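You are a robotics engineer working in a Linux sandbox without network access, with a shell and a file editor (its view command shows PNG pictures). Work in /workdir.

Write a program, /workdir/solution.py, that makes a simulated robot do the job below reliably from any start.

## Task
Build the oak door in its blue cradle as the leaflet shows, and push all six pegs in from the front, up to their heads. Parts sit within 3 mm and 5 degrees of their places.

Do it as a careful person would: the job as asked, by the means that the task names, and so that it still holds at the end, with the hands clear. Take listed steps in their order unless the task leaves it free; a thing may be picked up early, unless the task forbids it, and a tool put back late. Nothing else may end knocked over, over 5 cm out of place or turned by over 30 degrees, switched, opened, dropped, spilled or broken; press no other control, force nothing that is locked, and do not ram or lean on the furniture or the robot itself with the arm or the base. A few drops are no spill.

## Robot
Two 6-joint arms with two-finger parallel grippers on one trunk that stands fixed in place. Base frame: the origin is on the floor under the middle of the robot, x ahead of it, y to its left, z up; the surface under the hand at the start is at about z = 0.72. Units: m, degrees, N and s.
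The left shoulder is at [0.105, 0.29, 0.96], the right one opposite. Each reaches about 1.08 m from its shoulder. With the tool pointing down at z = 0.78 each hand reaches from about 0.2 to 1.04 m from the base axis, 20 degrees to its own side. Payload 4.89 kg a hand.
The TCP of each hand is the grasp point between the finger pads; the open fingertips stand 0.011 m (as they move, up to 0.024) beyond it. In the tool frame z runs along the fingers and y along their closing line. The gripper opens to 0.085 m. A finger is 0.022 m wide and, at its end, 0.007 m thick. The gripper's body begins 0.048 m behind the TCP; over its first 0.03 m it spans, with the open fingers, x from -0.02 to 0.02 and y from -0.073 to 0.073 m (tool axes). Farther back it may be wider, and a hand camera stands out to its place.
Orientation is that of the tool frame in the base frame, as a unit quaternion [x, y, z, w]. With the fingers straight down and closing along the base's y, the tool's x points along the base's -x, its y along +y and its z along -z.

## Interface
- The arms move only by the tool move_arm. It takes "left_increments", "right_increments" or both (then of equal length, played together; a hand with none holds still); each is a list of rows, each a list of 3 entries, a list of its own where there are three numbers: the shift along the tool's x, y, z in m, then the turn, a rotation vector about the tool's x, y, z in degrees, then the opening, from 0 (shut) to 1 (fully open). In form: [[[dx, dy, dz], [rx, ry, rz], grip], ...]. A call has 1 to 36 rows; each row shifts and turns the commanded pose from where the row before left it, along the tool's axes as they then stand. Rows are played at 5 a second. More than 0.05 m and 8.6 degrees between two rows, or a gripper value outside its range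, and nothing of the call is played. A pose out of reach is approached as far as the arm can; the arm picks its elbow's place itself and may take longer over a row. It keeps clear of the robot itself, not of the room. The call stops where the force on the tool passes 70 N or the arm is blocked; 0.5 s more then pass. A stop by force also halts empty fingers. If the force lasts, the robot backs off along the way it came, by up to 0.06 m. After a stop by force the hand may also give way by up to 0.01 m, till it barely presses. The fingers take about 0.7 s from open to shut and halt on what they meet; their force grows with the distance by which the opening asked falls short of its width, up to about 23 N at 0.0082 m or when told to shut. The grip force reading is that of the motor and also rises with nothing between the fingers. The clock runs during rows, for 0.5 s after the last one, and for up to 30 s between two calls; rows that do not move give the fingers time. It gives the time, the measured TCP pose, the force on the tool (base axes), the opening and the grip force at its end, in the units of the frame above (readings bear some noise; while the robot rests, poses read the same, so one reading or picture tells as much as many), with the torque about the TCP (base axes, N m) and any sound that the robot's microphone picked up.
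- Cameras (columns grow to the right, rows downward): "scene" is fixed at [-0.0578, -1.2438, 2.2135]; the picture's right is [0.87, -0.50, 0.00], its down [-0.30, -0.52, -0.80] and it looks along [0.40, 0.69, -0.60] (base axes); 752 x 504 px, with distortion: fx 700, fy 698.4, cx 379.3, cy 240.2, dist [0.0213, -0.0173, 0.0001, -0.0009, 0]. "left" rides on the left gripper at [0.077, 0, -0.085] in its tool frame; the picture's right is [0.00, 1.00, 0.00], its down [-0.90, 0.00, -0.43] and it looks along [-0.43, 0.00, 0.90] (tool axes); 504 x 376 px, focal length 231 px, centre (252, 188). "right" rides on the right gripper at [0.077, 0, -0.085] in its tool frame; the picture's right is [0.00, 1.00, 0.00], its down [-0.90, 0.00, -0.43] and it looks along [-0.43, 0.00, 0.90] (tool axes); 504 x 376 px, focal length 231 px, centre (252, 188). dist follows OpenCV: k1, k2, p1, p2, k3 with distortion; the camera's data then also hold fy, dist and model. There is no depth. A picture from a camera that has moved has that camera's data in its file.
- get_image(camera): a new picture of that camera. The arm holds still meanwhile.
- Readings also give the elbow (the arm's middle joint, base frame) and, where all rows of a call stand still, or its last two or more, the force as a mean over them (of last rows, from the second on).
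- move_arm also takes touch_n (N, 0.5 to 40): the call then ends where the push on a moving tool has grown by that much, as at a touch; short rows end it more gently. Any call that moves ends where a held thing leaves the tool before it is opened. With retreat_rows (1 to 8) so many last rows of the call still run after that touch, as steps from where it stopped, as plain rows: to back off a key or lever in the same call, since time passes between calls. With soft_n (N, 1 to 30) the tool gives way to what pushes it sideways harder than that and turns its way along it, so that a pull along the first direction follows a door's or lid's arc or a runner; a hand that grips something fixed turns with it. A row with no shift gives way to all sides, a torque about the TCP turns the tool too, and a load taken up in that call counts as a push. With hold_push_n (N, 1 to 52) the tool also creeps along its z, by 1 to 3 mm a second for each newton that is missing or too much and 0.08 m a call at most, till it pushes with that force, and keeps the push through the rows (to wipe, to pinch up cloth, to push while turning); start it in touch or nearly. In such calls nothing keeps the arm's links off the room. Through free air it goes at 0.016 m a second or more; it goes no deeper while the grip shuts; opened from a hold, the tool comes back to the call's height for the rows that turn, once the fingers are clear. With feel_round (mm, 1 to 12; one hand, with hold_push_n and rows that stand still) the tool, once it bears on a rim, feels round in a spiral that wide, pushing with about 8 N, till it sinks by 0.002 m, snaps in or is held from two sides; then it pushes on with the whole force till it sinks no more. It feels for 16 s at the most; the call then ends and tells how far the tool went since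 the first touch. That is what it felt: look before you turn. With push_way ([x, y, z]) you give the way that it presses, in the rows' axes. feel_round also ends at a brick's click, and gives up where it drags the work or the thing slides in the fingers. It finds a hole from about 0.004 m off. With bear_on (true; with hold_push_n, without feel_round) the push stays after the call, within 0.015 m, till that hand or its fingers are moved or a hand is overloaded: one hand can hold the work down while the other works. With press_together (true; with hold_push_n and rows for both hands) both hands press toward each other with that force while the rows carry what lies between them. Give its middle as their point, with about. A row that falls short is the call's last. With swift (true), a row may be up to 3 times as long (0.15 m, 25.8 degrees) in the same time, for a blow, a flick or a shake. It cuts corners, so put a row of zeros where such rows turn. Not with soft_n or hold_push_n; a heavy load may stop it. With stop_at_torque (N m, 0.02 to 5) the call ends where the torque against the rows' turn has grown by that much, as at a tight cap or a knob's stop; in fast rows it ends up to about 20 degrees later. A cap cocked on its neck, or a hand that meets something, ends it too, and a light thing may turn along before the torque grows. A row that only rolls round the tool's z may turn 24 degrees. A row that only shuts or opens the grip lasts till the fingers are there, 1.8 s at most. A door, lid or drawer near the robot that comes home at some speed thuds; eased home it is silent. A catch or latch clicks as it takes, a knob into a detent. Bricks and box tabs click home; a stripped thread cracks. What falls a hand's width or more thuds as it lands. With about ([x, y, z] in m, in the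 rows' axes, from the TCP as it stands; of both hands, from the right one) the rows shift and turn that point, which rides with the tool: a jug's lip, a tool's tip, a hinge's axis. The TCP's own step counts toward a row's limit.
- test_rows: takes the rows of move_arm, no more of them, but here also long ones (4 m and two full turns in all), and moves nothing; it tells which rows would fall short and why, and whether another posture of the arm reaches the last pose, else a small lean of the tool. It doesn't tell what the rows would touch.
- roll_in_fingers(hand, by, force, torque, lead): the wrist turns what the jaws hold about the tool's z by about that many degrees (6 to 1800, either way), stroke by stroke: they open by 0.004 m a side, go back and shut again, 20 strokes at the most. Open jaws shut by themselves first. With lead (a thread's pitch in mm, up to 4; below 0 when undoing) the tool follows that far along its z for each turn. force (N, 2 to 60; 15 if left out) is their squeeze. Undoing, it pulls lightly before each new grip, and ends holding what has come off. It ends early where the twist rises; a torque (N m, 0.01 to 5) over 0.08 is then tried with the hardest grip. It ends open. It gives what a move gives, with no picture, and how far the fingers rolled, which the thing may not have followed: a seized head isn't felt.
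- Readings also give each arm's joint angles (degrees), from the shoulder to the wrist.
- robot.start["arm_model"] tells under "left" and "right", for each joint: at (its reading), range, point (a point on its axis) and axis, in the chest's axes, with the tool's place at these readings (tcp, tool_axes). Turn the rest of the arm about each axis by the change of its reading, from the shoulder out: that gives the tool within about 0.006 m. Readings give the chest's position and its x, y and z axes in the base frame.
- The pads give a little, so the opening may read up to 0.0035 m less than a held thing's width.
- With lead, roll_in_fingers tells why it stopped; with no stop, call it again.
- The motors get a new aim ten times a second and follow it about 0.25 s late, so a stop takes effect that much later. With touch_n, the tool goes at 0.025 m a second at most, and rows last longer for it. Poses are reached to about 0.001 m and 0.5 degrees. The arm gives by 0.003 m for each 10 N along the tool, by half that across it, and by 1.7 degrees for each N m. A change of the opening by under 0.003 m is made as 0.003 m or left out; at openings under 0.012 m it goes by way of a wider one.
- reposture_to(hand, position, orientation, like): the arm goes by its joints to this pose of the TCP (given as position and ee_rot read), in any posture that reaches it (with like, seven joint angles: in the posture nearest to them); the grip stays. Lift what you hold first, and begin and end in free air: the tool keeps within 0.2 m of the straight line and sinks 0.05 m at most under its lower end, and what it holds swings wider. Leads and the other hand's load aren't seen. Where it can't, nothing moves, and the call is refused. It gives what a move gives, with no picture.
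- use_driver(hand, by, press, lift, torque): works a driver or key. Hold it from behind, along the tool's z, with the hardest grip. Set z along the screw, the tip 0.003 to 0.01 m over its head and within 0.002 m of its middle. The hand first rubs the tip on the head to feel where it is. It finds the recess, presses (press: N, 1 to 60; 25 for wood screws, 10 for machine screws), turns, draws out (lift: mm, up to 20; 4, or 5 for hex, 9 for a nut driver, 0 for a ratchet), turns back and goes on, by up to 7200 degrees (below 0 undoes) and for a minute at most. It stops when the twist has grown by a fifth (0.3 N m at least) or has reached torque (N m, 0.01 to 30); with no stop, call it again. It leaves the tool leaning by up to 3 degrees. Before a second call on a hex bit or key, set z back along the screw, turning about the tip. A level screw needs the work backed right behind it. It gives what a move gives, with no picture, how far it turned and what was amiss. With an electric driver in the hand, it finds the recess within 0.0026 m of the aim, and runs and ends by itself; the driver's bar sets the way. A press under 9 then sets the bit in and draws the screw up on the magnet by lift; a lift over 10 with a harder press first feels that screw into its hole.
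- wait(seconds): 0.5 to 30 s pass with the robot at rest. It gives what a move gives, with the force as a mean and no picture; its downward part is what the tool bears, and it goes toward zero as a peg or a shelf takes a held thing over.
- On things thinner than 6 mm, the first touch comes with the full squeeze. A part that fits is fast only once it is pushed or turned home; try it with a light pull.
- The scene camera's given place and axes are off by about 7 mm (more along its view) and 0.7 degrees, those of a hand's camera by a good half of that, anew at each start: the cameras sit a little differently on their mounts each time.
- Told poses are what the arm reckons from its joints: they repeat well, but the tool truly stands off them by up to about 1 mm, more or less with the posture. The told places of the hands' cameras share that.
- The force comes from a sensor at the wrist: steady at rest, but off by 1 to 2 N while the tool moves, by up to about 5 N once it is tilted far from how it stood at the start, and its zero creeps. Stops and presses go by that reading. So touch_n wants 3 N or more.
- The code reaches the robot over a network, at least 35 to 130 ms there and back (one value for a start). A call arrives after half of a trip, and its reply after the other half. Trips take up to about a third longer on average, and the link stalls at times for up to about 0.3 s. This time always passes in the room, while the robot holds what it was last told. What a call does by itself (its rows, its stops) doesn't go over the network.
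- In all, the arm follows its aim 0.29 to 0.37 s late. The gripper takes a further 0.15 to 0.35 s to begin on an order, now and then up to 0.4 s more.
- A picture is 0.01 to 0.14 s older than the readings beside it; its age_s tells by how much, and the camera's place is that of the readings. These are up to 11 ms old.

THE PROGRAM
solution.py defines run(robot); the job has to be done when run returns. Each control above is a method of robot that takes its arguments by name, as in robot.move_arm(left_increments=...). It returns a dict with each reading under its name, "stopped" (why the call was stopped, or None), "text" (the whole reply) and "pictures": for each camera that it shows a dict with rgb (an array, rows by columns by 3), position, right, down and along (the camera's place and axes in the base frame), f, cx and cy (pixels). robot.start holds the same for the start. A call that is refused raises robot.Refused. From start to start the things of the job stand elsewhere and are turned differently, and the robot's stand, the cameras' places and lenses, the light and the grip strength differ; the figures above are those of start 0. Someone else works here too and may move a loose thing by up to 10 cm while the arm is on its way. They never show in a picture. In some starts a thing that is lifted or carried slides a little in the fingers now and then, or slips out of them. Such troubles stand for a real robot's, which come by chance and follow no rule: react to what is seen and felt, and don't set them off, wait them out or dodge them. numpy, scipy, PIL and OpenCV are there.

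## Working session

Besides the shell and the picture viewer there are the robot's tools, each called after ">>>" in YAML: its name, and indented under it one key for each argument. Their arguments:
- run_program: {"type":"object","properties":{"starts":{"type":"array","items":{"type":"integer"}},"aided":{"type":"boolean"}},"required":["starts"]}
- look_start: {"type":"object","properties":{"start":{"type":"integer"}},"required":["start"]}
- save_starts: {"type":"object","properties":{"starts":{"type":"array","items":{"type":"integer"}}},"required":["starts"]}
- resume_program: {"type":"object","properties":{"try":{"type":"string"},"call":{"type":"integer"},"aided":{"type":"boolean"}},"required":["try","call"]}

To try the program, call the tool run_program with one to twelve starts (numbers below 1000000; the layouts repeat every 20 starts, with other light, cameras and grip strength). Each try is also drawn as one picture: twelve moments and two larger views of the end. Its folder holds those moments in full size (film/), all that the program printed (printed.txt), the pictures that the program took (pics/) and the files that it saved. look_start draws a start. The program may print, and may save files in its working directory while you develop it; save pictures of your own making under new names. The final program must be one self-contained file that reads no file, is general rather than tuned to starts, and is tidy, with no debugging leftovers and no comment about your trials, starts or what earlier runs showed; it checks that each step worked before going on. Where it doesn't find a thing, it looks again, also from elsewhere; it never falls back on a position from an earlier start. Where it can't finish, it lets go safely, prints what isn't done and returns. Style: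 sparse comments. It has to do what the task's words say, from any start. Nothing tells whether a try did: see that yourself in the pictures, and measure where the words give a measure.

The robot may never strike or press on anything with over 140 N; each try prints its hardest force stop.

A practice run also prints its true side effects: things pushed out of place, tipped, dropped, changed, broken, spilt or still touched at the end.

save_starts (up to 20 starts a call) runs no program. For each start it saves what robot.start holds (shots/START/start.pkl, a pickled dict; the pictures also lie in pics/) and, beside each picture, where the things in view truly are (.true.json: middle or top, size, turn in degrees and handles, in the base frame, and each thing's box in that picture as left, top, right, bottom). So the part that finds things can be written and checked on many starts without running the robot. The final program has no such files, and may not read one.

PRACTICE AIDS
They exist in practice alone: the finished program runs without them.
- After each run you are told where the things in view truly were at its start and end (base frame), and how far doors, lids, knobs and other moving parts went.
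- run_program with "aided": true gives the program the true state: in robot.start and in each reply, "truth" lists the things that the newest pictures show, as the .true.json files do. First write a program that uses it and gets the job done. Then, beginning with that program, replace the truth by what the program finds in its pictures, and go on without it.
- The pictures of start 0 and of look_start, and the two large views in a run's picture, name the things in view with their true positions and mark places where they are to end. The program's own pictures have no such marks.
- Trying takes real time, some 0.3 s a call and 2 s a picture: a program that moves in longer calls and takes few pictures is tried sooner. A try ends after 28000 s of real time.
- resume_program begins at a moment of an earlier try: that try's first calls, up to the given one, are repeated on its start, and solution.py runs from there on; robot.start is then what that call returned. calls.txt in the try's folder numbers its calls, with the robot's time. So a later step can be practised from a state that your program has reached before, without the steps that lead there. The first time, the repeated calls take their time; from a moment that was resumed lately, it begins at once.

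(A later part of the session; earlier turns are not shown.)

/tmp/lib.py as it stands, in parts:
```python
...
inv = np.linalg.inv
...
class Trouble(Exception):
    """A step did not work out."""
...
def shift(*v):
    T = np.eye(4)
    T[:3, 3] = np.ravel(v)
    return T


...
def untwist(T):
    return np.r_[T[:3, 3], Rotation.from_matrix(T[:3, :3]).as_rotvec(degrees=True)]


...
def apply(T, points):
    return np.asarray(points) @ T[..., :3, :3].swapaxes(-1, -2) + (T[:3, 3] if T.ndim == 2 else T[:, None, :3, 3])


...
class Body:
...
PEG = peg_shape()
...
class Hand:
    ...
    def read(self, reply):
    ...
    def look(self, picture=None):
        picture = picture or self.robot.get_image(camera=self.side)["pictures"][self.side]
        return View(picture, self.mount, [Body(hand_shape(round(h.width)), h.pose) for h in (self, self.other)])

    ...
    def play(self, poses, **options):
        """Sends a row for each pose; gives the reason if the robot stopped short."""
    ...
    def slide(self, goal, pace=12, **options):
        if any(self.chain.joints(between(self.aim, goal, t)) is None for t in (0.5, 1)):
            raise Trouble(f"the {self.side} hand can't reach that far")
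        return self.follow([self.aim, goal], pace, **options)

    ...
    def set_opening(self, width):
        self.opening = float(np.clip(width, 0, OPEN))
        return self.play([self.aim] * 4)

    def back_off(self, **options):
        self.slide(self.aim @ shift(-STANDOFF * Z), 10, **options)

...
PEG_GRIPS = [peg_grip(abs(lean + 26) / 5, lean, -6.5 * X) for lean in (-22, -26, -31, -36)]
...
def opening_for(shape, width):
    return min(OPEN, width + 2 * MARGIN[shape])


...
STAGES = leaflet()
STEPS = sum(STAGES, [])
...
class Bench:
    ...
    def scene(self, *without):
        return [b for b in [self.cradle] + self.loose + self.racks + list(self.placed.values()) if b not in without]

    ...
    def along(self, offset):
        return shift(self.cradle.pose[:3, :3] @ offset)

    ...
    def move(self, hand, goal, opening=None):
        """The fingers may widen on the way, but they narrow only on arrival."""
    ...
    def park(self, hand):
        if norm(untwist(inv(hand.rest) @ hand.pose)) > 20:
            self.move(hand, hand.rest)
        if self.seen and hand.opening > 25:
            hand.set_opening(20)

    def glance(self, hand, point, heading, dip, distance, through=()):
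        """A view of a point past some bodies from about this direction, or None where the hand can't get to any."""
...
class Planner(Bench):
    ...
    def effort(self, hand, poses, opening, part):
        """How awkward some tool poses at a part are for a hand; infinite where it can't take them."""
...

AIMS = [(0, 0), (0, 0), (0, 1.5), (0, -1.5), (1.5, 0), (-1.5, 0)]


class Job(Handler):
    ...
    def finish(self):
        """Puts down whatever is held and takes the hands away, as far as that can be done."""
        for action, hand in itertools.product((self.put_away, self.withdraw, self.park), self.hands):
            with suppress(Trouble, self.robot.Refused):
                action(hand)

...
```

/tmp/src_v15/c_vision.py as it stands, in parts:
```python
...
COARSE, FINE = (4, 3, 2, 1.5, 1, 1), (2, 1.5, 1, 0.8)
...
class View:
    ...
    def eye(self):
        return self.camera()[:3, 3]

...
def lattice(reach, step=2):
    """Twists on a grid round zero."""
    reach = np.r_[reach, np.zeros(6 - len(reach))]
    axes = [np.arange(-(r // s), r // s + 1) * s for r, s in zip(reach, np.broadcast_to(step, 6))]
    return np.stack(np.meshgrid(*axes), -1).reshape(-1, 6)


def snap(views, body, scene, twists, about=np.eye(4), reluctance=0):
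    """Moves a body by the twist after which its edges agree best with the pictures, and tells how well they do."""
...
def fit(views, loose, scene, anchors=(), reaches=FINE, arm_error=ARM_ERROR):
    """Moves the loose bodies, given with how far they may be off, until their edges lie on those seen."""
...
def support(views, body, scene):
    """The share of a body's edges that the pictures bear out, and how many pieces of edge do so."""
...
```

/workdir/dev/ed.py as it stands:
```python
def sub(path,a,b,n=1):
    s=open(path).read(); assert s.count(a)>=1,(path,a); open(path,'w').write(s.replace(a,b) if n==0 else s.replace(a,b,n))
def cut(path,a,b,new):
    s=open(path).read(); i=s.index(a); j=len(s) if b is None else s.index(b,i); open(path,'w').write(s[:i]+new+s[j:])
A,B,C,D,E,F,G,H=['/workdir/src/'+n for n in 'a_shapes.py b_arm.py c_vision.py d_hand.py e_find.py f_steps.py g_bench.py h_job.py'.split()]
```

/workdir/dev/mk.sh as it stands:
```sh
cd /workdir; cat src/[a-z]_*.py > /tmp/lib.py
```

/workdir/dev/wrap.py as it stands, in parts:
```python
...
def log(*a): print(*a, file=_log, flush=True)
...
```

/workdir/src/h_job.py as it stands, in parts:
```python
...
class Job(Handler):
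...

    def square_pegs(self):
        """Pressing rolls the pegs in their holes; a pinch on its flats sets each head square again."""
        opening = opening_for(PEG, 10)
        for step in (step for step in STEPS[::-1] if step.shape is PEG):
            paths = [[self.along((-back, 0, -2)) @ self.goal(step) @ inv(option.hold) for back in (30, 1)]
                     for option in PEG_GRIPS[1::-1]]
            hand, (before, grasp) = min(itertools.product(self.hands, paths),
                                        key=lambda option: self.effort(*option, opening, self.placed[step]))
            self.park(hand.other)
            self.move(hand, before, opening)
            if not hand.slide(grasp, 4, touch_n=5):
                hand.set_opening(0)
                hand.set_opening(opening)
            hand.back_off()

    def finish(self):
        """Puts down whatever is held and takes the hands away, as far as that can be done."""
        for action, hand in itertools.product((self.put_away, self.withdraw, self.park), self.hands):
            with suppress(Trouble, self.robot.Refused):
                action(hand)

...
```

>>> resume_program:
  try: "057_start244"
  call: 373

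```text
start 244: the program ran to its end; ended at 1008 s after 48 calls; force stops 0; side effects: none; picture: runs/058_start244/film.png
truly, at the start (base frame, m): grooved door stile middle [0.767, -0.119, 0.742], turned -91.0 degrees; grooved door stile middle [0.677, -0.142, 0.742], turned -85.0 degrees; end door rail middle [0.71, 0.14, 0.823], turned -90.0 degrees; centre door rail middle [0.91, 0.14, 0.823], turned -90.0 degrees; end door rail middle [0.81, 0.14, 0.823], turned -90.0 degrees; raised door panel middle [0.84, -0.47, 0.798], turned -90.0 degrees; raised door panel middle [0.92, -0.47, 0.798], turned -90.0 degrees; square headed peg middle [0.741, -0.385, 0.753], turned -90.0 degrees; square headed peg middle [0.741, -0.423, 0.753], turned -90.0 degrees; square headed peg middle [0.741, -0.461, 0.753], turned -90.0 degrees; square headed peg middle [0.741, -0.499, 0.753], turned -90.0 degrees; square headed peg middle [0.741, -0.537, 0.753], turned -90.0 degrees; square headed peg middle [0.741, -0.575, 0.753], turned -90.0 degrees
truly, at the end (base frame, m): grooved door stile middle [0.89, -0.15, 0.792], turned 90.0 degrees; grooved door stile middle [0.89, -0.15, 0.967], turned 90.0 degrees; end door rail middle [0.89, 0.008, 0.88], turned -90.0 degrees; centre door rail middle [0.89, -0.15, 0.88], turned -90.0 degrees; end door rail middle [0.89, -0.307, 0.88], turned 90.0 degrees; raised door panel middle [0.89, -0.072, 0.879], turned 90.0 degrees; raised door panel middle [0.89, -0.228, 0.879], turned 90.0 degrees; square headed peg middle [0.882, 0.007, 0.798], turned -89.0 degrees; square headed peg middle [0.882, -0.15, 0.798], turned -89.0 degrees; square headed peg middle [0.882, -0.308, 0.798], turned -89.0 degrees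; square headed peg middle [0.882, 0.008, 0.962], turned -91.0 degrees; square headed peg middle [0.882, -0.15, 0.962], turned -91.0 degrees; square headed peg middle [0.882, -0.307, 0.962], turned -89.0 degrees
t=849 5.6; t=863 4.8; t=878 5.7; t=892 5.1; t=907 7.5; t=921 4.0; t=936 5.2; t=950 5.1; t=965 5.6; t=979 5.3; t=994 3.0; t=1008 6.0;
```

View /workdir/runs/058_start244/creep.png

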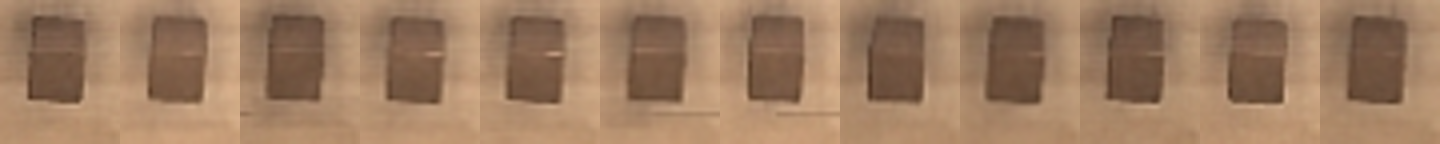

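```bash
cd /workdir; sed -n '/^def support/,$p' src/c_vision.py; grep -n "def lattice" -A 10 src/*.py; grep -n "def peg_shape" -A 12 src/a_shapes.py; grep -n "^def snap" -A 22 src/*.py | head -40
```

```text
def support(views, body, scene):
    """The share of a body's edges that the pictures bear out, and how many pieces of edge do so."""
    good = total = 0
    for view in views:
        found = view.match(body, scene, 1)
        if found:
            _, offsets, _, clear, size = found
            good += (np.sqrt(clear) * np.exp(-(offsets / 0.8) ** 2)) @ size
            total += size.sum()
    return good / (total + 1), good
src/c_vision.py:115:def lattice(reach, step=2):
src/c_vision.py-116-    """Twists on a grid round zero."""
src/c_vision.py-117-    reach = np.r_[reach, np.zeros(6 - len(reach))]
src/c_vision.py-118-    axes = [np.arange(-(r // s), r // s + 1) * s for r, s in zip(reach, np.broadcast_to(step, 6))]
src/c_vision.py-119-    return np.stack(np.meshgrid(*axes), -1).reshape(-1, 6)
src/c_vision.py-120-
src/c_vision.py-121-
src/c_vision.py-122-def snap(views, body, scene, twists, about=np.eye(4), reluctance=0):
src/c_vision.py-123-    """Moves a body by the twist after which its edges agree best with the pictures, and tells how well they do."""
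src/c_vision.py-124-    motions = about @ twist(twists) @ inv(about)
src/c_vision.py-125-    scores, most = map(sum, zip(*(view.sweep(body, scene, motions) for view in views)))
214:def peg_shape():
215-    profile = [(-2.5, 3.6), (12.5, 3.6), (19.5, 2.1)]
216-    shaft = np.vstack([ring(x, 0, 0, radius - 0.3, 8) for x, radius in profile])
217-    return Shape([box((-19.5, -2.5), 5, 5), shaft], [ring(19.5, 0, 0, 2, 6)], piece=4, edged=1, profile=profile)
218-
219-
220-CRADLE = cradle_shape()
221-STILE = stile_shape()
222-END_RAIL = rail_shape(1)
223-CENTRE_RAIL = rail_shape(2)
224-PANEL = Shape([box(3.8, 63, 72.5, 2.2), box(7, 41, 52.5, 3.1)])
225-PEG = peg_shape()
226-PEG_HEAD = Shape([box((-19.5, -2.5), 5, 5)], piece=5)
src/c_vision.py:122:def snap(views, body, scene, twists, about=np.eye(4), reluctance=0):
src/c_vision.py-123-    """Moves a body by the twist after which its edges agree best with the pictures, and tells how well they do."""
src/c_vision.py-124-    motions = about @ twist(twists) @ inv(about)
src/c_vision.py-125-    scores, most = map(sum, zip(*(view.sweep(body, scene, motions) for view in views)))
src/c_vision.py-126-    sizes = norm(twists / (abs(twists).max(0) + 1e-6), axis=1)
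src/c_vision.py-127-    best = (scores - reluctance * sizes * (most + 1)).argmax()
src/c_vision.py-128-    body.pose = motions[best] @ body.pose
src/c_vision.py-129-    return scores[best] / (most + 40)
src/c_vision.py-130-
src/c_vision.py-131-
src/c_vision.py-132-def evidence(views, body, scene):
src/c_vision.py-133-    """Grows with each edge that the pictures show and shrinks with each that they don't."""
src/c_vision.py-134-    score, most = map(sum, zip(*(view.sweep(body, scene, np.eye(4)[None]) for view in views)))
src/c_vision.py-135-    return score[0] - 0.2 * most
src/c_vision.py-136-
src/c_vision.py-137-
src/c_vision.py-138-def hollowness(views, body, scene):
src/c_vision.py-139-    """How much darker than their rims a body's holes and grooves show."""
src/c_vision.py-140-    mouths, rims = np.transpose(HOLLOWS[body.shape], (1, 0, 2))
src/c_vision.py-141-    points, total = apply(body.pose, [mouths, mouths + rims, mouths - rims]), 0
src/c_vision.py-142-    for view in views:
src/c_vision.py-143-        shown = view.shows(points.reshape(-1, 3), [body] + scene).reshape(3, -1).all(0)
src/c_vision.py-144-        pixels = view.project(points).astype(np.float32)
```

```bash
cd /workdir; sed -n 150,208p src/c_vision.py; python3 - <<'EOF'
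exec(open('dev/ed.py').read())
cut(H, '    def square_pegs(self):', '    def finish(self):', '''    def peg_grasp(self, step):
        """The hand that best reaches a seated peg, with its poses before the head and on it."""
        paths = [[self.along((-back, 0, -2)) @ self.goal(step) @ inv(option.hold) for back in (30, 1)]
                 for option in PEG_GRIPS[1::-1]]
        return min(itertools.product(self.hands, paths), key=lambda option: self.effort(*option, 22, self.placed[step]))

    def roll_of(self, hand, step):
        """By how much a seated peg's head shows to be turned about its shaft."""
        peg, goal = self.placed[step], self.goal(step)
        peg.pose = goal
        view = self.glance(hand, apply(goal, PEG.lo * X), 0, 25, 140)
        if view:
            snap([view], peg, self.scene(), lattice((0.6, 2.4, 2.4, 15), (0.6, 0.6, 0.6, 3, 1, 1)), goal)
            fit([view], {peg: (1, 1, 1, 10, 2, 2)}, self.scene(), reaches=FINE)
        return untwist(inv(goal) @ peg.pose)[3]

    def pinch(self, hand, before, grasp):
        self.move(hand, before, 22)
        if not hand.slide(grasp, 4, touch_n=5):
            hand.set_opening(0)
            hand.set_opening(22)
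        hand.back_off()

    def square_pegs(self):
        """Pressing rolls the pegs in their holes; a pinch on its flats sets a head square again."""
        for _ in range(6):
            pinched = False
            for step in (step for step in STEPS if step.shape is PEG):
                hand, path = self.peg_grasp(step)
                self.park(hand.other)
                if abs(self.roll_of(hand, step)) > 3.5:
                    self.pinch(hand, *path)
                    pinched = True
            if not pinched:
                return

''')
EOF
cat > /tmp/x_roll3.py <<'EOF'
def experiment(job):
    job.loose = []
    for step in STEPS[-6:]: job.placed[step] = Body(PEG, job.goal(step))
    for h in job.hands: h.aim, h.load, h.opening = h.pose, None, 22
    def gentle(hand):
        for w in (7, 10, 13, 16): hand.opening = w; hand.play([hand.aim] * 2)
    for step in (STEPS[-3], STEPS[-6], STEPS[-1], STEPS[-2]):
        hand, (before, grasp) = job.peg_grasp(step); job.park(hand.other)
        out = ["%.1f %.1f |" % (job.roll_of(hand, step), job.roll_of(hand, step))]
        log("OFF", step.name, untwist(inv(job.goal(step)) @ job.placed[step].pose).round(1), support([hand.look()], job.placed[step], job.scene()))
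        for k in range(2):
          for name in "ABC":
            d = shift((job.placed[step].pose - job.goal(step))[:3, 3] * Y) if name == "C" else np.eye(4)
            job.move(hand, d @ before, 22); hand.slide(d @ grasp, 4, touch_n=5); hand.set_opening(0)
            if name == "B": hand.play([hand.aim] * 5, soft_n=1); hand.aim = hand.pose
            hand.set_opening(22); hand.back_off()
            out.append("%s %.1f" % (name, job.roll_of(hand, step)))
        print(step.name, *out)
EOF
python3 dev/res.py 057_start244 341 /tmp/x_roll3.py
```

```text
def align_mount(views):
    """Shifts a camera on its mount until the finger pads show where they are."""
    shifts = twist(lattice((11, 11, 20), 1))
    scores = sum(view.sweep(view.hand, [], view.camera() @ shifts @ inv(view.camera()))[0] for view in views)
    views[0].mount.pose = views[0].mount.pose @ inv(shifts[scores.argmax()])


def firmness(sigma, within=np.eye(4)):
    """Inverse covariance of a body's pose, from how far it may shift and turn in a frame that it stands within."""
    rates = np.array([untwist(within @ twist(1e-3 * way) @ inv(within)) for way in np.eye(6)]) * 1e3
    return rates / np.repeat(sigma, 6 // len(sigma)) ** 2 @ rates.T


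def fit(views, loose, scene, anchors=(), reaches=FINE, arm_error=ARM_ERROR):
    """Moves the loose bodies, given with how far they may be off, until their edges lie on those seen."""
    bodies = [b for b in loose if b.shape] + list(anchors)
    scene = list(dict.fromkeys(scene + bodies))
    loose = {**loose, **{view.hand: arm_error for view in views}}
    slot = {body: slice(6 * i, 6 * i + 6) for i, body in enumerate(loose)}
    prior = block_diag(*(sigma if np.ndim(sigma) == 2 else firmness(sigma) for sigma in loose.values()))
    first = {body: inv(body.pose) for body in loose}
    for reach in reaches:
        rows = [np.zeros((0, len(prior) + 2))]
        for view in views:
            camera = view.camera()
            for body in bodies + [view.hand] * (view.mount in loose):
                found = view.match(body, scene, reach)
                if found is None:
                    continue
                points, offsets, normals, clear, size = found
                local = apply(inv(camera), points)
                pull = np.c_[normals, -(normals * local[:, :2]).sum(1) / local[:, 2]] * view.focal / local[:, 2:]
                block = np.c_[np.zeros((len(points), len(prior))), offsets, clear * size / (1 + clear @ size / 30)]
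                for mover, T, sign in ((body, body.pose, 1), (view.hand, view.hand.pose, -1), (view.mount, camera, -1)):
                    if mover in loose:
                        g = pull @ camera[:3, :3].T @ T[:3, :3]
                        block[:, slot[mover]] += sign * np.c_[g, np.radians(np.cross(apply(inv(T), points), g))]
                rows.append(block)
        rows = np.vstack(rows)
        J, offsets, weights = rows[:, :-2], rows[:, -2], rows[:, -1]
        moved, step = np.concatenate([untwist(first[b] @ b.pose) for b in loose]), np.zeros(len(prior))
        for _ in range(6):
            weighted = J.T * (4 * weights / (1 + ((J @ step - offsets) / (0.45 * reach)) ** 2) ** 2)
            step = np.linalg.solve(weighted @ J + prior, weighted @ offsets - prior @ moved)
        for body in loose:
            body.pose = body.pose @ twist(step[slot[body]])


def support(views, body, scene):
    """The share of a body's edges that the pictures bear out, and how many pieces of edge do so."""
    good = total = 0
    for view in views:
        found = view.match(body, scene, 1)
        if found:
            _, offsets, _, clear, size = found
            good += (np.sqrt(clear) * np.exp(-(offsets / 0.8) ** 2)) @ size
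            total += size.sum()
    return good / (total + 1), good
```

>>> resume_program:
  try: "057_start244"
  call: 373

```text
start 244: the program ran to its end; ended at 1212 s after 214 calls; force stops 0; side effects: none; picture: runs/059_start244/film.png
truly, at the start (base frame, m): grooved door stile middle [0.767, -0.119, 0.742], turned -91.0 degrees; grooved door stile middle [0.677, -0.142, 0.742], turned -85.0 degrees; end door rail middle [0.71, 0.14, 0.823], turned -90.0 degrees; centre door rail middle [0.91, 0.14, 0.823], turned -90.0 degrees; end door rail middle [0.81, 0.14, 0.823], turned -90.0 degrees; raised door panel middle [0.84, -0.47, 0.798], turned -90.0 degrees; raised door panel middle [0.92, -0.47, 0.798], turned -90.0 degrees; square headed peg middle [0.741, -0.385, 0.753], turned -90.0 degrees; square headed peg middle [0.741, -0.423, 0.753], turned -90.0 degrees; square headed peg middle [0.741, -0.461, 0.753], turned -90.0 degrees; square headed peg middle [0.741, -0.499, 0.753], turned -90.0 degrees; square headed peg middle [0.741, -0.537, 0.753], turned -90.0 degrees; square headed peg middle [0.741, -0.575, 0.753], turned -90.0 degrees
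truly, at the end (base frame, m): grooved door stile middle [0.89, -0.15, 0.792], turned 90.0 degrees; grooved door stile middle [0.89, -0.15, 0.967], turned 90.0 degrees; end door rail middle [0.89, 0.008, 0.88], turned -90.0 degrees; centre door rail middle [0.89, -0.15, 0.88], turned -90.0 degrees; end door rail middle [0.89, -0.307, 0.88], turned 90.0 degrees; raised door panel middle [0.89, -0.072, 0.879], turned 90.0 degrees; raised door panel middle [0.89, -0.228, 0.879], turned 90.0 degrees; square headed peg middle [0.882, 0.007, 0.798], turned -90.0 degrees; square headed peg middle [0.882, -0.15, 0.798], turned -89.0 degrees; square headed peg middle [0.882, -0.308, 0.798], turned -89.0 degrees; square headed peg middle [0.882, 0.008, 0.962], turned -91.0 degrees; square headed peg middle [0.882, -0.15, 0.962], turned -90.0 degrees; square headed peg middle [0.882, -0.308, 0.962], turned -89.0 degrees; door leaflet middle [1.051, -0.385, 0.853], turned -88.0 degrees
upper left peg 4.0 2.2 | A -1.0 B -0.9 C 2.0 A -0.5 B 0.3 C -0.6
lower left peg 7.1 5.1 | A 0.3 B 0.6 C 0.3 A -0.1 B 3.7 C -0.1
upper right peg -9.0 -10.8 | A 0.7 B 0.6 C -0.0 A -1.3 B 0.1 C 0.6
upper centre peg -12.1 -10.6 | A -0.4 B -0.6 C 0.9 A 2.3 B -0.3 C 1.1
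```

```bash
cd /workdir; cat > /tmp/x_roll4.py <<'EOF'
def experiment(job):
    job.loose = []
    for step in STEPS[-6:]: job.placed[step] = Body(PEG, job.goal(step))
    for h in job.hands: h.aim, h.load, h.opening = h.pose, None, 22
    f = job.roll_of; out = []
    def g(hand, step):
        r = f(hand, step); out.append("%.1f" % r)
        if len(out) == 6: print("t=%.0f" % job.robot.wait(seconds=.5)["clock"], *out); out.clear()
        return r
    job.roll_of = g
    job.square_pegs(); print("end of loop")
    for k in range(3):
        for step in STEPS[-6:]:
            hand, _ = job.peg_grasp(step); job.park(hand.other); g(hand, step)
EOF
python3 dev/res.py 057_start244 341 /tmp/x_roll4.py
```

```text
(no output)
```

>>> resume_program:
  try: "057_start244"
  call: 373

```text
start 244: the program ran to its end; ended at 1238 s after 168 calls; force stops 0; side effects: none; picture: runs/060_start244/film.png
truly, at the start (base frame, m): grooved door stile middle [0.767, -0.119, 0.742], turned -91.0 degrees; grooved door stile middle [0.677, -0.142, 0.742], turned -85.0 degrees; end door rail middle [0.71, 0.14, 0.823], turned -90.0 degrees; centre door rail middle [0.91, 0.14, 0.823], turned -90.0 degrees; end door rail middle [0.81, 0.14, 0.823], turned -90.0 degrees; raised door panel middle [0.84, -0.47, 0.798], turned -90.0 degrees; raised door panel middle [0.92, -0.47, 0.798], turned -90.0 degrees; square headed peg middle [0.741, -0.385, 0.753], turned -90.0 degrees; square headed peg middle [0.741, -0.423, 0.753], turned -90.0 degrees; square headed peg middle [0.741, -0.461, 0.753], turned -90.0 degrees; square headed peg middle [0.741, -0.499, 0.753], turned -90.0 degrees; square headed peg middle [0.741, -0.537, 0.753], turned -90.0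 degrees; square headed peg middle [0.741, -0.575, 0.753], turned -90.0 degrees
truly, at the end (base frame, m): grooved door stile middle [0.89, -0.15, 0.792], turned 90.0 degrees; grooved door stile middle [0.89, -0.15, 0.967], turned 90.0 degrees; end door rail middle [0.89, 0.008, 0.88], turned -90.0 degrees; centre door rail middle [0.89, -0.15, 0.88], turned -90.0 degrees; end door rail middle [0.89, -0.307, 0.88], turned 90.0 degrees; raised door panel middle [0.89, -0.072, 0.879], turned 90.0 degrees; raised door panel middle [0.89, -0.228, 0.879], turned 90.0 degrees; square headed peg middle [0.882, 0.008, 0.798], turned -90.0 degrees; square headed peg middle [0.882, -0.15, 0.798], turned -90.0 degrees; square headed peg middle [0.882, -0.308, 0.798], turned -90.0 degrees; square headed peg middle [0.882, 0.008, 0.962], turned -90.0 degrees; square headed peg middle [0.882, -0.15, 0.962], turned -89.0 degrees; square headed peg middle [0.882, -0.307, 0.962], turned -89.0 degrees; door leaflet middle [1.051, -0.385, 0.853], turned -88.0 degrees
t=918 3.8 4.6 11.9 11.3 -0.9 -1.4
t=972 -0.7 0.1 -0.7 2.0 -4.5 -4.8
t=1064 -4.3 -3.2 -0.7 4.1 -5.7 -0.4
t=1108 -1.1 -1.8 -1.5 -0.2 -0.0 0.4
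end of loop
t=1151 0.0 -0.5 -1.0 -0.3 -1.1 1.2
t=1194 0.1 -3.4 -0.7 0.1 -2.6 -0.5
t=1238 0.1 -0.1 0.1 0.7 -1.2 -0.2
```

```bash
cd /workdir; python3 - <<'EOF'
exec(open('dev/ed.py').read())
cut(H, '    def peg_grasp(self, step):', '    def finish(self):', '''    def peg_grasp(self, step):
        """The hand that best reaches a seated peg, with its poses before the head and on it."""
        paths = [[self.along((-back, 0, -2)) @ self.goal(step) @ inv(option.hold) for back in (30, 1)]
                 for option in PEG_GRIPS[1::-1]]
        options = itertools.product(self.hands, paths)
        return min(options, key=lambda option: self.effort(*option, ROUND_HEAD, self.placed[step]))

    def roll_of(self, hand, step):
        """How far a seated peg's head shows to be turned about its shaft."""
        peg, goal = self.placed[step], self.goal(step)
        peg.pose = goal
        view = self.glance(hand, apply(goal, PEG.lo * X), 0, 25, 140)
        if view:
            snap([view], peg, self.scene(), lattice((0.6, 2.4, 2.4, 15), (0.6, 0.6, 0.6, 3, 1, 1)), goal)
            fit([view], {peg: (1, 1, 1, 10, 2, 2)}, self.scene())
        return untwist(inv(goal) @ peg.pose)[3]

    def pinch(self, hand, before, grasp):
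        self.move(hand, before, ROUND_HEAD)
        if not hand.slide(grasp, 4, touch_n=5):
            hand.set_opening(0)
            hand.set_opening(ROUND_HEAD)
        hand.back_off()

    def square_pegs(self):
        """The pegs can roll in their holes; a pinch on its flats sets a head square again."""
        for _ in range(7):
            square = True
            for step in STAGES[-2] + STAGES[-1][::-1]:
                hand, path = self.peg_grasp(step)
                self.park(hand.other)
                if abs(self.roll_of(hand, step)) > 4:
                    self.pinch(hand, *path)
                    square = False
            if square:
                return
        raise Trouble("the pegs' heads don't all stay square")

''')
sub(H, '''AIMS = [(0, 0), (0, 0), (0, 1.5), (0, -1.5), (1.5, 0), (-1.5, 0)]
''', '''AIMS = [(0, 0), (0, 0), (0, 1.5), (0, -1.5), (1.5, 0), (-1.5, 0)]
PINCH = opening_for(PEG, 10)
''')
sub(H, 'ROUND_HEAD', 'PINCH', 0)
EOF
sh dev/mk.sh; cp /tmp/lib.py solution.py; cp solution.py /tmp/solution_v16.py; rm -rf /tmp/src_v16; cp -r src /tmp/src_v16; awk 'length>120' solution.py; grep -n "pickle\|truth\|open(" solution.py; python3 -m pyflakes solution.py 2>&1 | head; python3 -c "exec(open('solution.py').read())"; head -20 solution.py; diff /tmp/solution_v15.py solution.py | wc -l
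```

```text
python3.13: No module named pyflakes
"""Builds the oak door in its cradle. Lengths are in mm and angles in degrees."""
import itertools
from collections import namedtuple
from contextlib import suppress
from functools import cached_property, lru_cache

import cv2
import numpy as np
from scipy.linalg import block_diag
from scipy.ndimage import gaussian_filter1d
from scipy.sparse.csgraph import dijkstra
from scipy.spatial import ConvexHull
from scipy.spatial.distance import cdist
from scipy.spatial.transform import Rotation

X, Y, Z = np.eye(3)
inv = np.linalg.inv
norm = np.linalg.norm


43
```

>>> run_program:
  starts: [260,261,262,263,264,265,266,267,268,269,271,273]

```text
start 260: the program ran to its end; ended at 917 s after 426 calls; force stops 0; side effects: none; picture: runs/061_start260/film.png
truly, at the start (base frame, m): grooved door stile middle [0.76, 0.354, 0.742], turned -92.0 degrees; grooved door stile middle [0.683, 0.317, 0.742], turned -91.0 degrees; end door rail middle [0.71, 0.64, 0.823], turned -90.0 degrees; centre door rail middle [0.91, 0.64, 0.823], turned -90.0 degrees; end door rail middle [0.81, 0.64, 0.823], turned -90.0 degrees; raised door panel middle [0.84, 0.03, 0.798], turned -90.0 degrees; raised door panel middle [0.92, 0.03, 0.798], turned -90.0 degrees; square headed peg middle [0.741, 0.115, 0.753], turned -90.0 degrees; square headed peg middle [0.741, 0.077, 0.753], turned -90.0 degrees; square headed peg middle [0.741, 0.039, 0.753], turned -90.0 degrees; square headed peg middle [0.741, 0.001, 0.753], turned -90.0 degrees; square headed peg middle [0.741, -0.037, 0.753], turned -90.0 degrees; square headed peg middle [0.741, -0.075, 0.753], turned -90.0 degrees
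truly, at the end (base frame, m): grooved door stile middle [0.89, 0.35, 0.792], turned -90.0 degrees; grooved door stile middle [0.89, 0.35, 0.967], turned 90.0 degrees; end door rail middle [0.89, 0.508, 0.88], turned -90.0 degrees; centre door rail middle [0.89, 0.35, 0.88], turned -90.0 degrees; end door rail middle [0.89, 0.193, 0.88], turned 90.0 degrees; raised door panel middle [0.89, 0.43, 0.879], turned 90.0 degrees; raised door panel middle [0.89, 0.271, 0.879], turned -90.0 degrees; square headed peg middle [0.882, 0.507, 0.798], turned -90.0 degrees; square headed peg middle [0.881, 0.35, 0.798], turned -91.0 degrees; square headed peg middle [0.882, 0.192, 0.798], turned -90.0 degrees; square headed peg middle [0.882, 0.508, 0.962], turned -90.0 degrees; square headed peg middle [0.882, 0.35, 0.962], turned -91.0 degrees; square headed peg middle [0.882, 0.192, 0.962], turned -90.0 degrees
The door is built and all six pegs are in.

start 261: the program ran to its end; ended at 978 s after 442 calls; force stops 0; side effects: none; picture: runs/061_start261/film.png
truly, at the start (base frame, m): grooved door stile middle [0.738, 0.156, 0.742], turned -104.0 degrees; grooved door stile middle [0.619, 0.093, 0.742], turned -101.0 degrees; end door rail middle [0.66, 0.39, 0.823], turned -90.0 degrees; centre door rail middle [0.86, 0.39, 0.823], turned -90.0 degrees; end door rail middle [0.76, 0.39, 0.823], turned -90.0 degrees; raised door panel middle [0.79, -0.22, 0.798], turned -90.0 degrees; raised door panel middle [0.87, -0.22, 0.798], turned -90.0 degrees; square headed peg middle [0.691, -0.135, 0.753], turned -90.0 degrees; square headed peg middle [0.691, -0.173, 0.753], turned -90.0 degrees; square headed peg middle [0.691, -0.211,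 0.753], turned -90.0 degrees; square headed peg middle [0.691, -0.249, 0.753], turned -90.0 degrees; square headed peg middle [0.691, -0.287, 0.753], turned -90.0 degrees; square headed peg middle [0.691, -0.325, 0.753], turned -90.0 degrees
truly, at the end (base frame, m): grooved door stile middle [0.84, 0.1, 0.792], turned -90.0 degrees; grooved door stile middle [0.84, 0.1, 0.967], turned 90.0 degrees; end door rail middle [0.84, 0.257, 0.88], turned -90.0 degrees; centre door rail middle [0.84, 0.1, 0.88], turned -90.0 degrees; end door rail middle [0.84, -0.058, 0.88], turned 90.0 degrees; raised door panel middle [0.84, 0.179, 0.879], turned -90.0 degrees; raised door panel middle [0.84, 0.022, 0.879], turned -90.0 degrees; square headed peg middle [0.832, 0.257, 0.798], turned -89.0 degrees; square headed peg middle [0.832, 0.1, 0.798], turned -90.0 degrees; square headed peg middle [0.832, -0.057, 0.798], turned -90.0 degrees; square headed peg middle [0.832, 0.257, 0.962], turned -90.0 degrees; square headed peg middle [0.832, 0.1, 0.962], turned -90.0 degrees; square headed peg middle [0.832, -0.057, 0.962], turned -90.0 degrees
The door is built and all six pegs are in.

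start 262: the program ran to its end; ended at 1476 s after 650 calls; force stops 0; side effects: none; picture: runs/061_start262/film.png
truly, at the start (base frame, m): grooved door stile middle [0.716, 0.345, 0.742], turned -97.0 degrees; grooved door stile middle [0.625, 0.341, 0.742], turned -100.0 degrees; end door rail middle [0.66, 0.59, 0.823], turned -90.0 degrees; centre door rail middle [0.86, 0.59, 0.823], turned -90.0 degrees; end door rail middle [0.76, 0.59, 0.823], turned -90.0 degrees; raised door panel middle [0.79, -0.02, 0.798], turned -90.0 degrees; raised door panel middle [0.87, -0.02, 0.798], turned -90.0 degrees; square headed peg middle [0.691, 0.065, 0.753], turned -90.0 degrees; square headed peg middle [0.691, 0.027, 0.753], turned -90.0 degrees; square headed peg middle [0.691, -0.011, 0.753], turned -90.0 degrees; square headed peg middle [0.691, -0.049, 0.753], turned -90.0 degrees; square headed peg middle [0.691, -0.087, 0.753], turned -90.0 degrees; square headed peg middle [0.691, -0.125, 0.753], turned -90.0 degrees
truly, at the end (base frame, m): grooved door stile middle [0.84, 0.3, 0.792], turned -90.0 degrees; grooved door stile middle [0.84, 0.3, 0.967], turned -90.0 degrees; end door rail middle [0.84, 0.458, 0.88], turned -90.0 degrees; centre door rail middle [0.84, 0.3, 0.88], turned -90.0 degrees; end door rail middle [0.84, 0.142, 0.88], turned 90.0 degrees; raised door panel middle [0.84, 0.38, 0.879], turned -90.0 degrees; raised door panel middle [0.84, 0.22, 0.879], turned -90.0 degrees; square headed peg middle [0.832, 0.457, 0.798], turned -90.0 degrees; square headed peg middle [0.832, 0.3, 0.798], turned -90.0 degrees; square headed peg middle [0.832, 0.142, 0.962], turned 91.0 degrees; square headed peg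 middle [0.832, 0.142, 0.798], turned -90.0 degrees; square headed peg middle [0.832, 0.458, 0.962], turned -90.0 degrees; square headed peg middle [0.832, 0.3, 0.962], turned -90.0 degrees
The door is built and all six pegs are in.

start 263: the program ran to its end; ended at 1452 s after 628 calls; force stops 0; side effects: none; picture: runs/061_start263/film.png
truly, at the start (base frame, m): grooved door stile middle [0.799, 0.225, 0.742], turned -98.0 degrees; grooved door stile middle [0.707, 0.282, 0.742], turned -89.0 degrees; end door rail middle [0.71, 0.54, 0.823], turned -90.0 degrees; centre door rail middle [0.91, 0.54, 0.823], turned -90.0 degrees; end door rail middle [0.81, 0.54, 0.823], turned -90.0 degrees; raised door panel middle [0.84, -0.07, 0.798], turned -90.0 degrees; raised door panel middle [0.92, -0.07, 0.798], turned -90.0 degrees; square headed peg middle [0.741, 0.015, 0.753], turned -90.0 degrees; square headed peg middle [0.741, -0.023, 0.753], turned -90.0 degrees; square headed peg middle [0.741, -0.061, 0.753], turned -90.0 degrees; square headed peg middle [0.741, -0.099, 0.753], turned -90.0 degrees; square headed peg middle [0.741, -0.137, 0.753], turned -90.0 degrees; square headed peg middle [0.741, -0.175, 0.753], turned -90.0 degrees
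truly, at the end (base frame, m): grooved door stile middle [0.89, 0.25, 0.792], turned -90.0 degrees; grooved door stile middle [0.89, 0.25, 0.967], turned 90.0 degrees; end door rail middle [0.89, 0.408, 0.88], turned -90.0 degrees; centre door rail middle [0.89, 0.25, 0.88], turned -90.0 degrees; end door rail middle [0.89, 0.093, 0.88], turned 90.0 degrees; raised door panel middle [0.89, 0.33, 0.879], turned -90.0 degrees; raised door panel middle [0.89, 0.171, 0.879], turned -90.0 degrees; square headed peg middle [0.882, 0.407, 0.798], turned -89.0 degrees; square headed peg middle [0.882, 0.25, 0.798], turned -90.0 degrees; square headed peg middle [0.882, 0.093, 0.798], turned -28.0 degrees; square headed peg middle [0.882, 0.407, 0.962], turned -90.0 degrees; square headed peg middle [0.882, 0.25, 0.962], turned -89.0 degrees; square headed peg middle [0.882, 0.092, 0.962], turned -90.0 degrees
The door is built and all six pegs are in.

start 264: the program ran to its end; ended at 972 s after 454 calls; force stops 0; side effects: none; picture: runs/061_start264/film.png
truly, at the start (base frame, m): grooved door stile middle [0.767, -0.119, 0.742], turned -91.0 degrees; grooved door stile middle [0.677, -0.142, 0.742], turned -85.0 degrees; end door rail middle [0.71, 0.14, 0.823], turned -90.0 degrees; centre door rail middle [0.91, 0.14, 0.823], turned -90.0 degrees; end door rail middle [0.81, 0.14, 0.823], turned -90.0 degrees; raised door panel middle [0.84, -0.47, 0.798], turned -90.0 degrees; raised door panel middle [0.92, -0.47, 0.798], turned -90.0 degrees; square headed peg middle [0.741, -0.385, 0.753], turned -90.0 degrees; square headed peg middle [0.741, -0.423, 0.753], turned -90.0 degrees; square headed peg middle [0.741, -0.461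, 0.753], turned -90.0 degrees; square headed peg middle [0.741, -0.499, 0.753], turned -90.0 degrees; square headed peg middle [0.741, -0.537, 0.753], turned -90.0 degrees; square headed peg middle [0.741, -0.575, 0.753], turned -90.0 degrees
truly, at the end (base frame, m): grooved door stile middle [0.89, -0.15, 0.792], turned -90.0 degrees; grooved door stile middle [0.89, -0.15, 0.967], turned 90.0 degrees; end door rail middle [0.89, 0.007, 0.88], turned -90.0 degrees; centre door rail middle [0.89, -0.15, 0.88], turned -90.0 degrees; end door rail middle [0.89, -0.308, 0.88], turned 90.0 degrees; raised door panel middle [0.89, -0.072, 0.879], turned 90.0 degrees; raised door panel middle [0.89, -0.228, 0.879], turned 90.0 degrees; square headed peg middle [0.882, 0.007, 0.798], turned -90.0 degrees; square headed peg middle [0.882, -0.15, 0.798], turned -90.0 degrees; square headed peg middle [0.882, -0.308, 0.798], turned -90.0 degrees; square headed peg middle [0.882, 0.007, 0.962], turned -90.0 degrees; square headed peg middle [0.882, -0.15, 0.962], turned -91.0 degrees; square headed peg middle [0.882, -0.308, 0.962], turned -91.0 degrees
The door is built and all six pegs are in.

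start 265: the program ran to its end; ended at 936 s after 450 calls; force stops 0; side effects: none; picture: runs/061_start265/film.png
truly, at the start (base frame, m): grooved door stile middle [0.617, 0.467, 0.742], turned -91.0 degrees; grooved door stile middle [0.525, 0.415, 0.742], turned -75.0 degrees; end door rail middle [0.56, 0.69, 0.823], turned -90.0 degrees; centre door rail middle [0.76, 0.69, 0.823], turned -90.0 degrees; end door rail middle [0.66, 0.69, 0.823], turned -90.0 degrees; raised door panel middle [0.69, 0.08, 0.798], turned -90.0 degrees; raised door panel middle [0.77, 0.08, 0.798], turned -90.0 degrees; square headed peg middle [0.591, 0.165, 0.753], turned -90.0 degrees; square headed peg middle [0.591, 0.127, 0.753], turned -90.0 degrees; square headed peg middle [0.591, 0.089, 0.753], turned -90.0 degrees; square headed peg middle [0.591, 0.051, 0.753], turned -90.0 degrees; square headed peg middle [0.591, 0.013, 0.753], turned -90.0 degrees; square headed peg middle [0.591, -0.025, 0.753], turned -90.0 degrees
truly, at the end (base frame, m): grooved door stile middle [0.74, 0.4, 0.792], turned -90.0 degrees; grooved door stile middle [0.74, 0.4, 0.967], turned -90.0 degrees; end door rail middle [0.74, 0.557, 0.88], turned -90.0 degrees; centre door rail middle [0.74, 0.4, 0.88], turned -90.0 degrees; end door rail middle [0.74, 0.243, 0.88], turned 90.0 degrees; raised door panel middle [0.74, 0.478, 0.879], turned -90.0 degrees; raised door panel middle [0.74, 0.322, 0.879], turned -90.0 degrees; square headed peg middle [0.731, 0.4, 0.798], turned -89.0 degrees; square headed peg middle [0.732, 0.242, 0.798], turned -90.0 degrees; square headed peg middle [0.732, 0.557, 0.962], turned -90.0 degrees; square headed peg middle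 [0.732, 0.399, 0.962], turned -89.0 degrees; square headed peg middle [0.732, 0.242, 0.962], turned -90.0 degrees
The door is built and all six pegs are in.

start 266: the program ran to its end; ended at 845 s after 384 calls; force stops 0; side effects: none; picture: runs/061_start266/film.png
truly, at the start (base frame, m): grooved door stile middle [0.774, 0.196, 0.742], turned -93.0 degrees; grooved door stile middle [0.605, 0.212, 0.742], turned -95.0 degrees; end door rail middle [0.66, 0.49, 0.823], turned -90.0 degrees; centre door rail middle [0.86, 0.49, 0.823], turned -90.0 degrees; end door rail middle [0.76, 0.49, 0.823], turned -90.0 degrees; raised door panel middle [0.79, -0.12, 0.798], turned -90.0 degrees; raised door panel middle [0.87, -0.12, 0.798], turned -90.0 degrees; square headed peg middle [0.691, -0.035, 0.753], turned -90.0 degrees; square headed peg middle [0.691, -0.073, 0.753], turned -90.0 degrees; square headed peg middle [0.691, -0.111, 0.753], turned -90.0 degrees; square headed peg middle [0.691, -0.149, 0.753], turned -90.0 degrees; square headed peg middle [0.691, -0.187, 0.753], turned -90.0 degrees; square headed peg middle [0.691, -0.225, 0.753], turned -90.0 degrees
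truly, at the end (base frame, m): grooved door stile middle [0.84, 0.2, 0.792], turned -90.0 degrees; grooved door stile middle [0.84, 0.2, 0.967], turned -90.0 degrees; end door rail middle [0.84, 0.358, 0.88], turned -90.0 degrees; centre door rail middle [0.84, 0.2, 0.88], turned -90.0 degrees; end door rail middle [0.84, 0.042, 0.88], turned 90.0 degrees; raised door panel middle [0.84, 0.278, 0.879], turned -90.0 degrees; raised door panel middle [0.84, 0.12, 0.879], turned -90.0 degrees; square headed peg middle [0.832, 0.358, 0.798], turned -90.0 degrees; square headed peg middle [0.832, 0.2, 0.798], turned -88.0 degrees; square headed peg middle [0.832, 0.043, 0.798], turned -90.0 degrees; square headed peg middle [0.832, 0.358, 0.962], turned -90.0 degrees; square headed peg middle [0.832, 0.2, 0.962], turned -90.0 degrees; square headed peg middle [0.832, 0.043, 0.962], turned -90.0 degrees
The door is built and all six pegs are in.

start 267: the program ran to its end; ended at 891 s after 399 calls; force stops 0; side effects: none; picture: runs/061_start267/film.png
truly, at the start (base frame, m): grooved door stile middle [0.78, 0.378, 0.742], turned -96.0 degrees; grooved door stile middle [0.705, 0.324, 0.742], turned -93.0 degrees; end door rail middle [0.71, 0.64, 0.823], turned -90.0 degrees; centre door rail middle [0.91, 0.64, 0.823], turned -90.0 degrees; end door rail middle [0.81, 0.64, 0.823], turned -90.0 degrees; raised door panel middle [0.84, 0.03, 0.798], turned -90.0 degrees; raised door panel middle [0.92, 0.03, 0.798], turned -90.0 degrees; square headed peg middle [0.741, 0.115, 0.753], turned -90.0 degrees; square headed peg middle [0.741, 0.077, 0.753], turned -90.0 degrees; square headed peg middle [0.741, 0.039, 0.753], turned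 -90.0 degrees; square headed peg middle [0.741, 0.001, 0.753], turned -90.0 degrees; square headed peg middle [0.741, -0.037, 0.753], turned -90.0 degrees; square headed peg middle [0.741, -0.075, 0.753], turned -90.0 degrees
truly, at the end (base frame, m): grooved door stile middle [0.89, 0.35, 0.792], turned -90.0 degrees; grooved door stile middle [0.89, 0.35, 0.967], turned 90.0 degrees; end door rail middle [0.89, 0.508, 0.88], turned -90.0 degrees; centre door rail middle [0.89, 0.349, 0.88], turned -90.0 degrees; end door rail middle [0.89, 0.192, 0.88], turned 90.0 degrees; raised door panel middle [0.89, 0.43, 0.879], turned 90.0 degrees; raised door panel middle [0.89, 0.27, 0.879], turned -90.0 degrees; square headed peg middle [0.882, 0.507, 0.798], turned -89.0 degrees; square headed peg middle [0.882, 0.35, 0.798], turned -90.0 degrees; square headed peg middle [0.882, 0.192, 0.798], turned -90.0 degrees; square headed peg middle [0.882, 0.507, 0.962], turned -89.0 degrees; square headed peg middle [0.882, 0.35, 0.962], turned -90.0 degrees; square headed peg middle [0.882, 0.192, 0.962], turned -89.0 degrees
The door is built and all six pegs are in.

start 268: the program ran to its end; ended at 874 s after 410 calls; force stops 0; side effects: none; picture: runs/061_start268/film.png
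truly, at the start (base frame, m): grooved door stile middle [0.769, 0.382, 0.742], turned -87.0 degrees; grooved door stile middle [0.655, 0.363, 0.742], turned -84.0 degrees; end door rail middle [0.71, 0.64, 0.823], turned -90.0 degrees; centre door rail middle [0.91, 0.64, 0.823], turned -90.0 degrees; end door rail middle [0.81, 0.64, 0.823], turned -90.0 degrees; raised door panel middle [0.84, 0.03, 0.798], turned -90.0 degrees; raised door panel middle [0.92, 0.03, 0.798], turned -90.0 degrees; square headed peg middle [0.741, 0.115, 0.753], turned -90.0 degrees; square headed peg middle [0.741, 0.077, 0.753], turned -90.0 degrees; square headed peg middle [0.741, 0.039, 0.753], turned -90.0 degrees; square headed peg middle [0.741, 0.001, 0.753], turned -90.0 degrees; square headed peg middle [0.741, -0.037, 0.753], turned -90.0 degrees; square headed peg middle [0.741, -0.075, 0.753], turned -90.0 degrees
truly, at the end (base frame, m): grooved door stile middle [0.89, 0.35, 0.792], turned -90.0 degrees; grooved door stile middle [0.89, 0.35, 0.967], turned 90.0 degrees; end door rail middle [0.89, 0.508, 0.88], turned -90.0 degrees; centre door rail middle [0.89, 0.35, 0.88], turned -90.0 degrees; end door rail middle [0.89, 0.193, 0.88], turned 90.0 degrees; raised door panel middle [0.89, 0.429, 0.879], turned -90.0 degrees; raised door panel middle [0.89, 0.27, 0.879], turned -90.0 degrees; square headed peg middle [0.881, 0.508, 0.798], turned -89.0 degrees; square headed peg middle [0.882, 0.35, 0.798], turned -90.0 degrees; square headed peg middle [0.882, 0.193, 0.798], turned -89.0 degrees; square headed peg middle [0.881, 0.507, 0.962], turned -90.0 degrees; square headed peg middle [0.882, 0.35, 0.962], turned -90.0 degrees; square headed peg middle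 [0.882, 0.193, 0.962], turned -90.0 degrees
The door is built and all six pegs are in.

start 269: the program ran to its end; ended at 939 s after 435 calls; force stops 0; side effects: none; picture: runs/061_start269/film.png
truly, at the start (base frame, m): grooved door stile middle [0.789, 0.35, 0.742], turned -98.0 degrees; grooved door stile middle [0.661, 0.373, 0.742], turned -93.0 degrees; end door rail middle [0.71, 0.64, 0.823], turned -90.0 degrees; centre door rail middle [0.91, 0.64, 0.823], turned -90.0 degrees; end door rail middle [0.81, 0.64, 0.823], turned -90.0 degrees; raised door panel middle [0.84, 0.03, 0.798], turned -90.0 degrees; raised door panel middle [0.92, 0.03, 0.798], turned -90.0 degrees; square headed peg middle [0.741, 0.115, 0.753], turned -90.0 degrees; square headed peg middle [0.741, 0.077, 0.753], turned -90.0 degrees; square headed peg middle [0.741, 0.039, 0.753], turned -90.0 degrees; square headed peg middle [0.741, 0.001, 0.753], turned -90.0 degrees; square headed peg middle [0.741, -0.037, 0.753], turned -90.0 degrees; square headed peg middle [0.741, -0.075, 0.753], turned -90.0 degrees
truly, at the end (base frame, m): grooved door stile middle [0.89, 0.349, 0.792], turned -90.0 degrees; grooved door stile middle [0.89, 0.35, 0.967], turned -90.0 degrees; end door rail middle [0.89, 0.507, 0.88], turned -90.0 degrees; centre door rail middle [0.89, 0.349, 0.88], turned -90.0 degrees; end door rail middle [0.89, 0.192, 0.88], turned 90.0 degrees; raised door panel middle [0.89, 0.429, 0.879], turned 90.0 degrees; raised door panel middle [0.89, 0.27, 0.879], turned -90.0 degrees; square headed peg middle [0.882, 0.507, 0.798], turned -90.0 degrees; square headed peg middle [0.882, 0.349, 0.798], turned -89.0 degrees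; square headed peg middle [0.882, 0.192, 0.798], turned -90.0 degrees; square headed peg middle [0.882, 0.507, 0.962], turned -90.0 degrees; square headed peg middle [0.882, 0.35, 0.962], turned -89.0 degrees; square headed peg middle [0.882, 0.193, 0.962], turned -90.0 degrees
The door is built and all six pegs are in.

start 271: the program ran to its end; ended at 3130 s after 1210 calls; force stops 0; side effects: none; picture: runs/061_start271/film.png
truly, at the start (base frame, m): grooved door stile middle [0.748, 0.276, 0.742], turned -100.0 degrees; grooved door stile middle [0.625, 0.219, 0.742], turned -84.0 degrees; end door rail middle [0.66, 0.59, 0.823], turned -90.0 degrees; centre door rail middle [0.86, 0.59, 0.823], turned -90.0 degrees; end door rail middle [0.76, 0.59, 0.823], turned -90.0 degrees; raised door panel middle [0.79, -0.02, 0.798], turned -90.0 degrees; raised door panel middle [0.87, -0.02, 0.798], turned -90.0 degrees; square headed peg middle [0.691, 0.065, 0.753], turned -90.0 degrees; square headed peg middle [0.691, 0.027, 0.753], turned -90.0 degrees; square headed peg middle [0.691, -0.011, 0.753], turned -90.0 degrees; square headed peg middle [0.691, -0.049, 0.753], turned -90.0 degrees; square headed peg middle [0.691, -0.087, 0.753], turned -90.0 degrees; square headed peg middle [0.691, -0.125, 0.753], turned -90.0 degrees
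truly, at the end (base frame, m): grooved door stile middle [0.84, 0.3, 0.967], turned 90.0 degrees; grooved door stile middle [0.84, 0.3, 0.792], turned -90.0 degrees; end door rail middle [0.84, 0.458, 0.88], turned -90.0 degrees; centre door rail middle [0.84, 0.3, 0.88], turned -90.0 degrees; end door rail middle [0.84, 0.142, 0.88], turned 90.0 degrees; raised door panel middle [0.84, 0.38, 0.879], turned -90.0 degrees; raised door panel middle [0.84, 0.22, 0.879], turned -90.0 degrees; square headed peg middle [0.832, 0.458, 0.798], turned -91.0 degrees; square headed peg middle [0.832, 0.3, 0.798], turned -90.0 degrees; square headed peg middle [0.832, 0.142, 0.798], turned -6.0 degrees; square headed peg middle [0.832, 0.457, 0.962], turned -89.0 degrees; square headed peg middle [0.832, 0.3, 0.962], turned -90.0 degrees
Stopped: no hand can take a part for the upper right peg
Not done: upper right peg

start 273: the program ran to its end; ended at 1320 s after 573 calls; force stops 0; side effects: none; picture: runs/061_start273/film.png
truly, at the start (base frame, m): grooved door stile middle [0.802, 0.097, 0.742], turned -88.0 degrees; grooved door stile middle [0.658, 0.15, 0.742], turned -113.0 degrees; end door rail middle [0.71, 0.44, 0.823], turned -90.0 degrees; centre door rail middle [0.91, 0.44, 0.823], turned -90.0 degrees; end door rail middle [0.81, 0.44, 0.823], turned -90.0 degrees; raised door panel middle [0.84, -0.17, 0.798], turned -90.0 degrees; raised door panel middle [0.92, -0.17, 0.798], turned -90.0 degrees; square headed peg middle [0.741, -0.085, 0.753], turned -90.0 degrees; square headed peg middle [0.741, -0.123, 0.753], turned -90.0 degrees; square headed peg middle [0.741, -0.161, 0.753], turned -90.0 degrees; square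 headed peg middle [0.741, -0.199, 0.753], turned -90.0 degrees; square headed peg middle [0.741, -0.237, 0.753], turned -90.0 degrees; square headed peg middle [0.741, -0.275, 0.753], turned -90.0 degrees
truly, at the end (base frame, m): grooved door stile middle [0.89, 0.15, 0.967], turned -90.0 degrees; grooved door stile middle [0.89, 0.15, 0.792], turned 90.0 degrees; end door rail middle [0.89, 0.308, 0.88], turned -90.0 degrees; centre door rail middle [0.89, 0.151, 0.88], turned -90.0 degrees; end door rail middle [0.89, -0.007, 0.88], turned 90.0 degrees; raised door panel middle [0.89, 0.229, 0.879], turned -90.0 degrees; raised door panel middle [0.89, 0.071, 0.879], turned 90.0 degrees; square headed peg middle [0.882, 0.308, 0.798], turned -90.0 degrees; square headed peg middle [0.882, 0.15, 0.798], turned -90.0 degrees; square headed peg middle [0.882, -0.007, 0.798], turned -90.0 degrees; square headed peg middle [0.882, 0.308, 0.962], turned 90.0 degrees; square headed peg middle [0.882, 0.15, 0.962], turned -91.0 degrees; square headed peg middle [0.882, -0.007, 0.962], turned -90.0 degrees
The door is built and all six pegs are in.
```

```bash
cd /workdir; cmp solution.py /tmp/solution_v16.py && echo same; grep -c wait runs/061_*/calls.txt; ls runs/061_start271 runs/061_start271/film; ls runs/061_start271/pics | wc -l; grep -n wait runs/061_start271/calls.txt; ls runs/061_start265/pics | tail -14
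```

```text
same
runs/061_start260/calls.txt:0
runs/061_start261/calls.txt:0
runs/061_start262/calls.txt:2
runs/061_start263/calls.txt:5
runs/061_start264/calls.txt:0
runs/061_start265/calls.txt:0
runs/061_start266/calls.txt:0
runs/061_start267/calls.txt:0
runs/061_start268/calls.txt:0
runs/061_start269/calls.txt:0
runs/061_start271/calls.txt:4
runs/061_start273/calls.txt:2
runs/061_start271:
calls.txt
film
film.png
pics
printed.txt
solution.py

runs/061_start271/film:
00_0s.png
01_77s.png
02_130s.png
03_274s.png
04_431s.png
05_670s.png
06_972s.png
07_1201s.png
08_1509s.png
09_1999s.png
10_2544s.png
11_3130s.png
894
32:32 89.3 s wait
151:151 397.9 s wait
454:454 1112.4 s wait
566:566 1357.2 s wait
483_left.json
483_left.png
486_left.json
486_left.png
488_left.json
488_left.png
490_left.json
490_left.png
493_left.json
493_left.png
495_left.json
495_left.png
497_left.json
497_left.png
```

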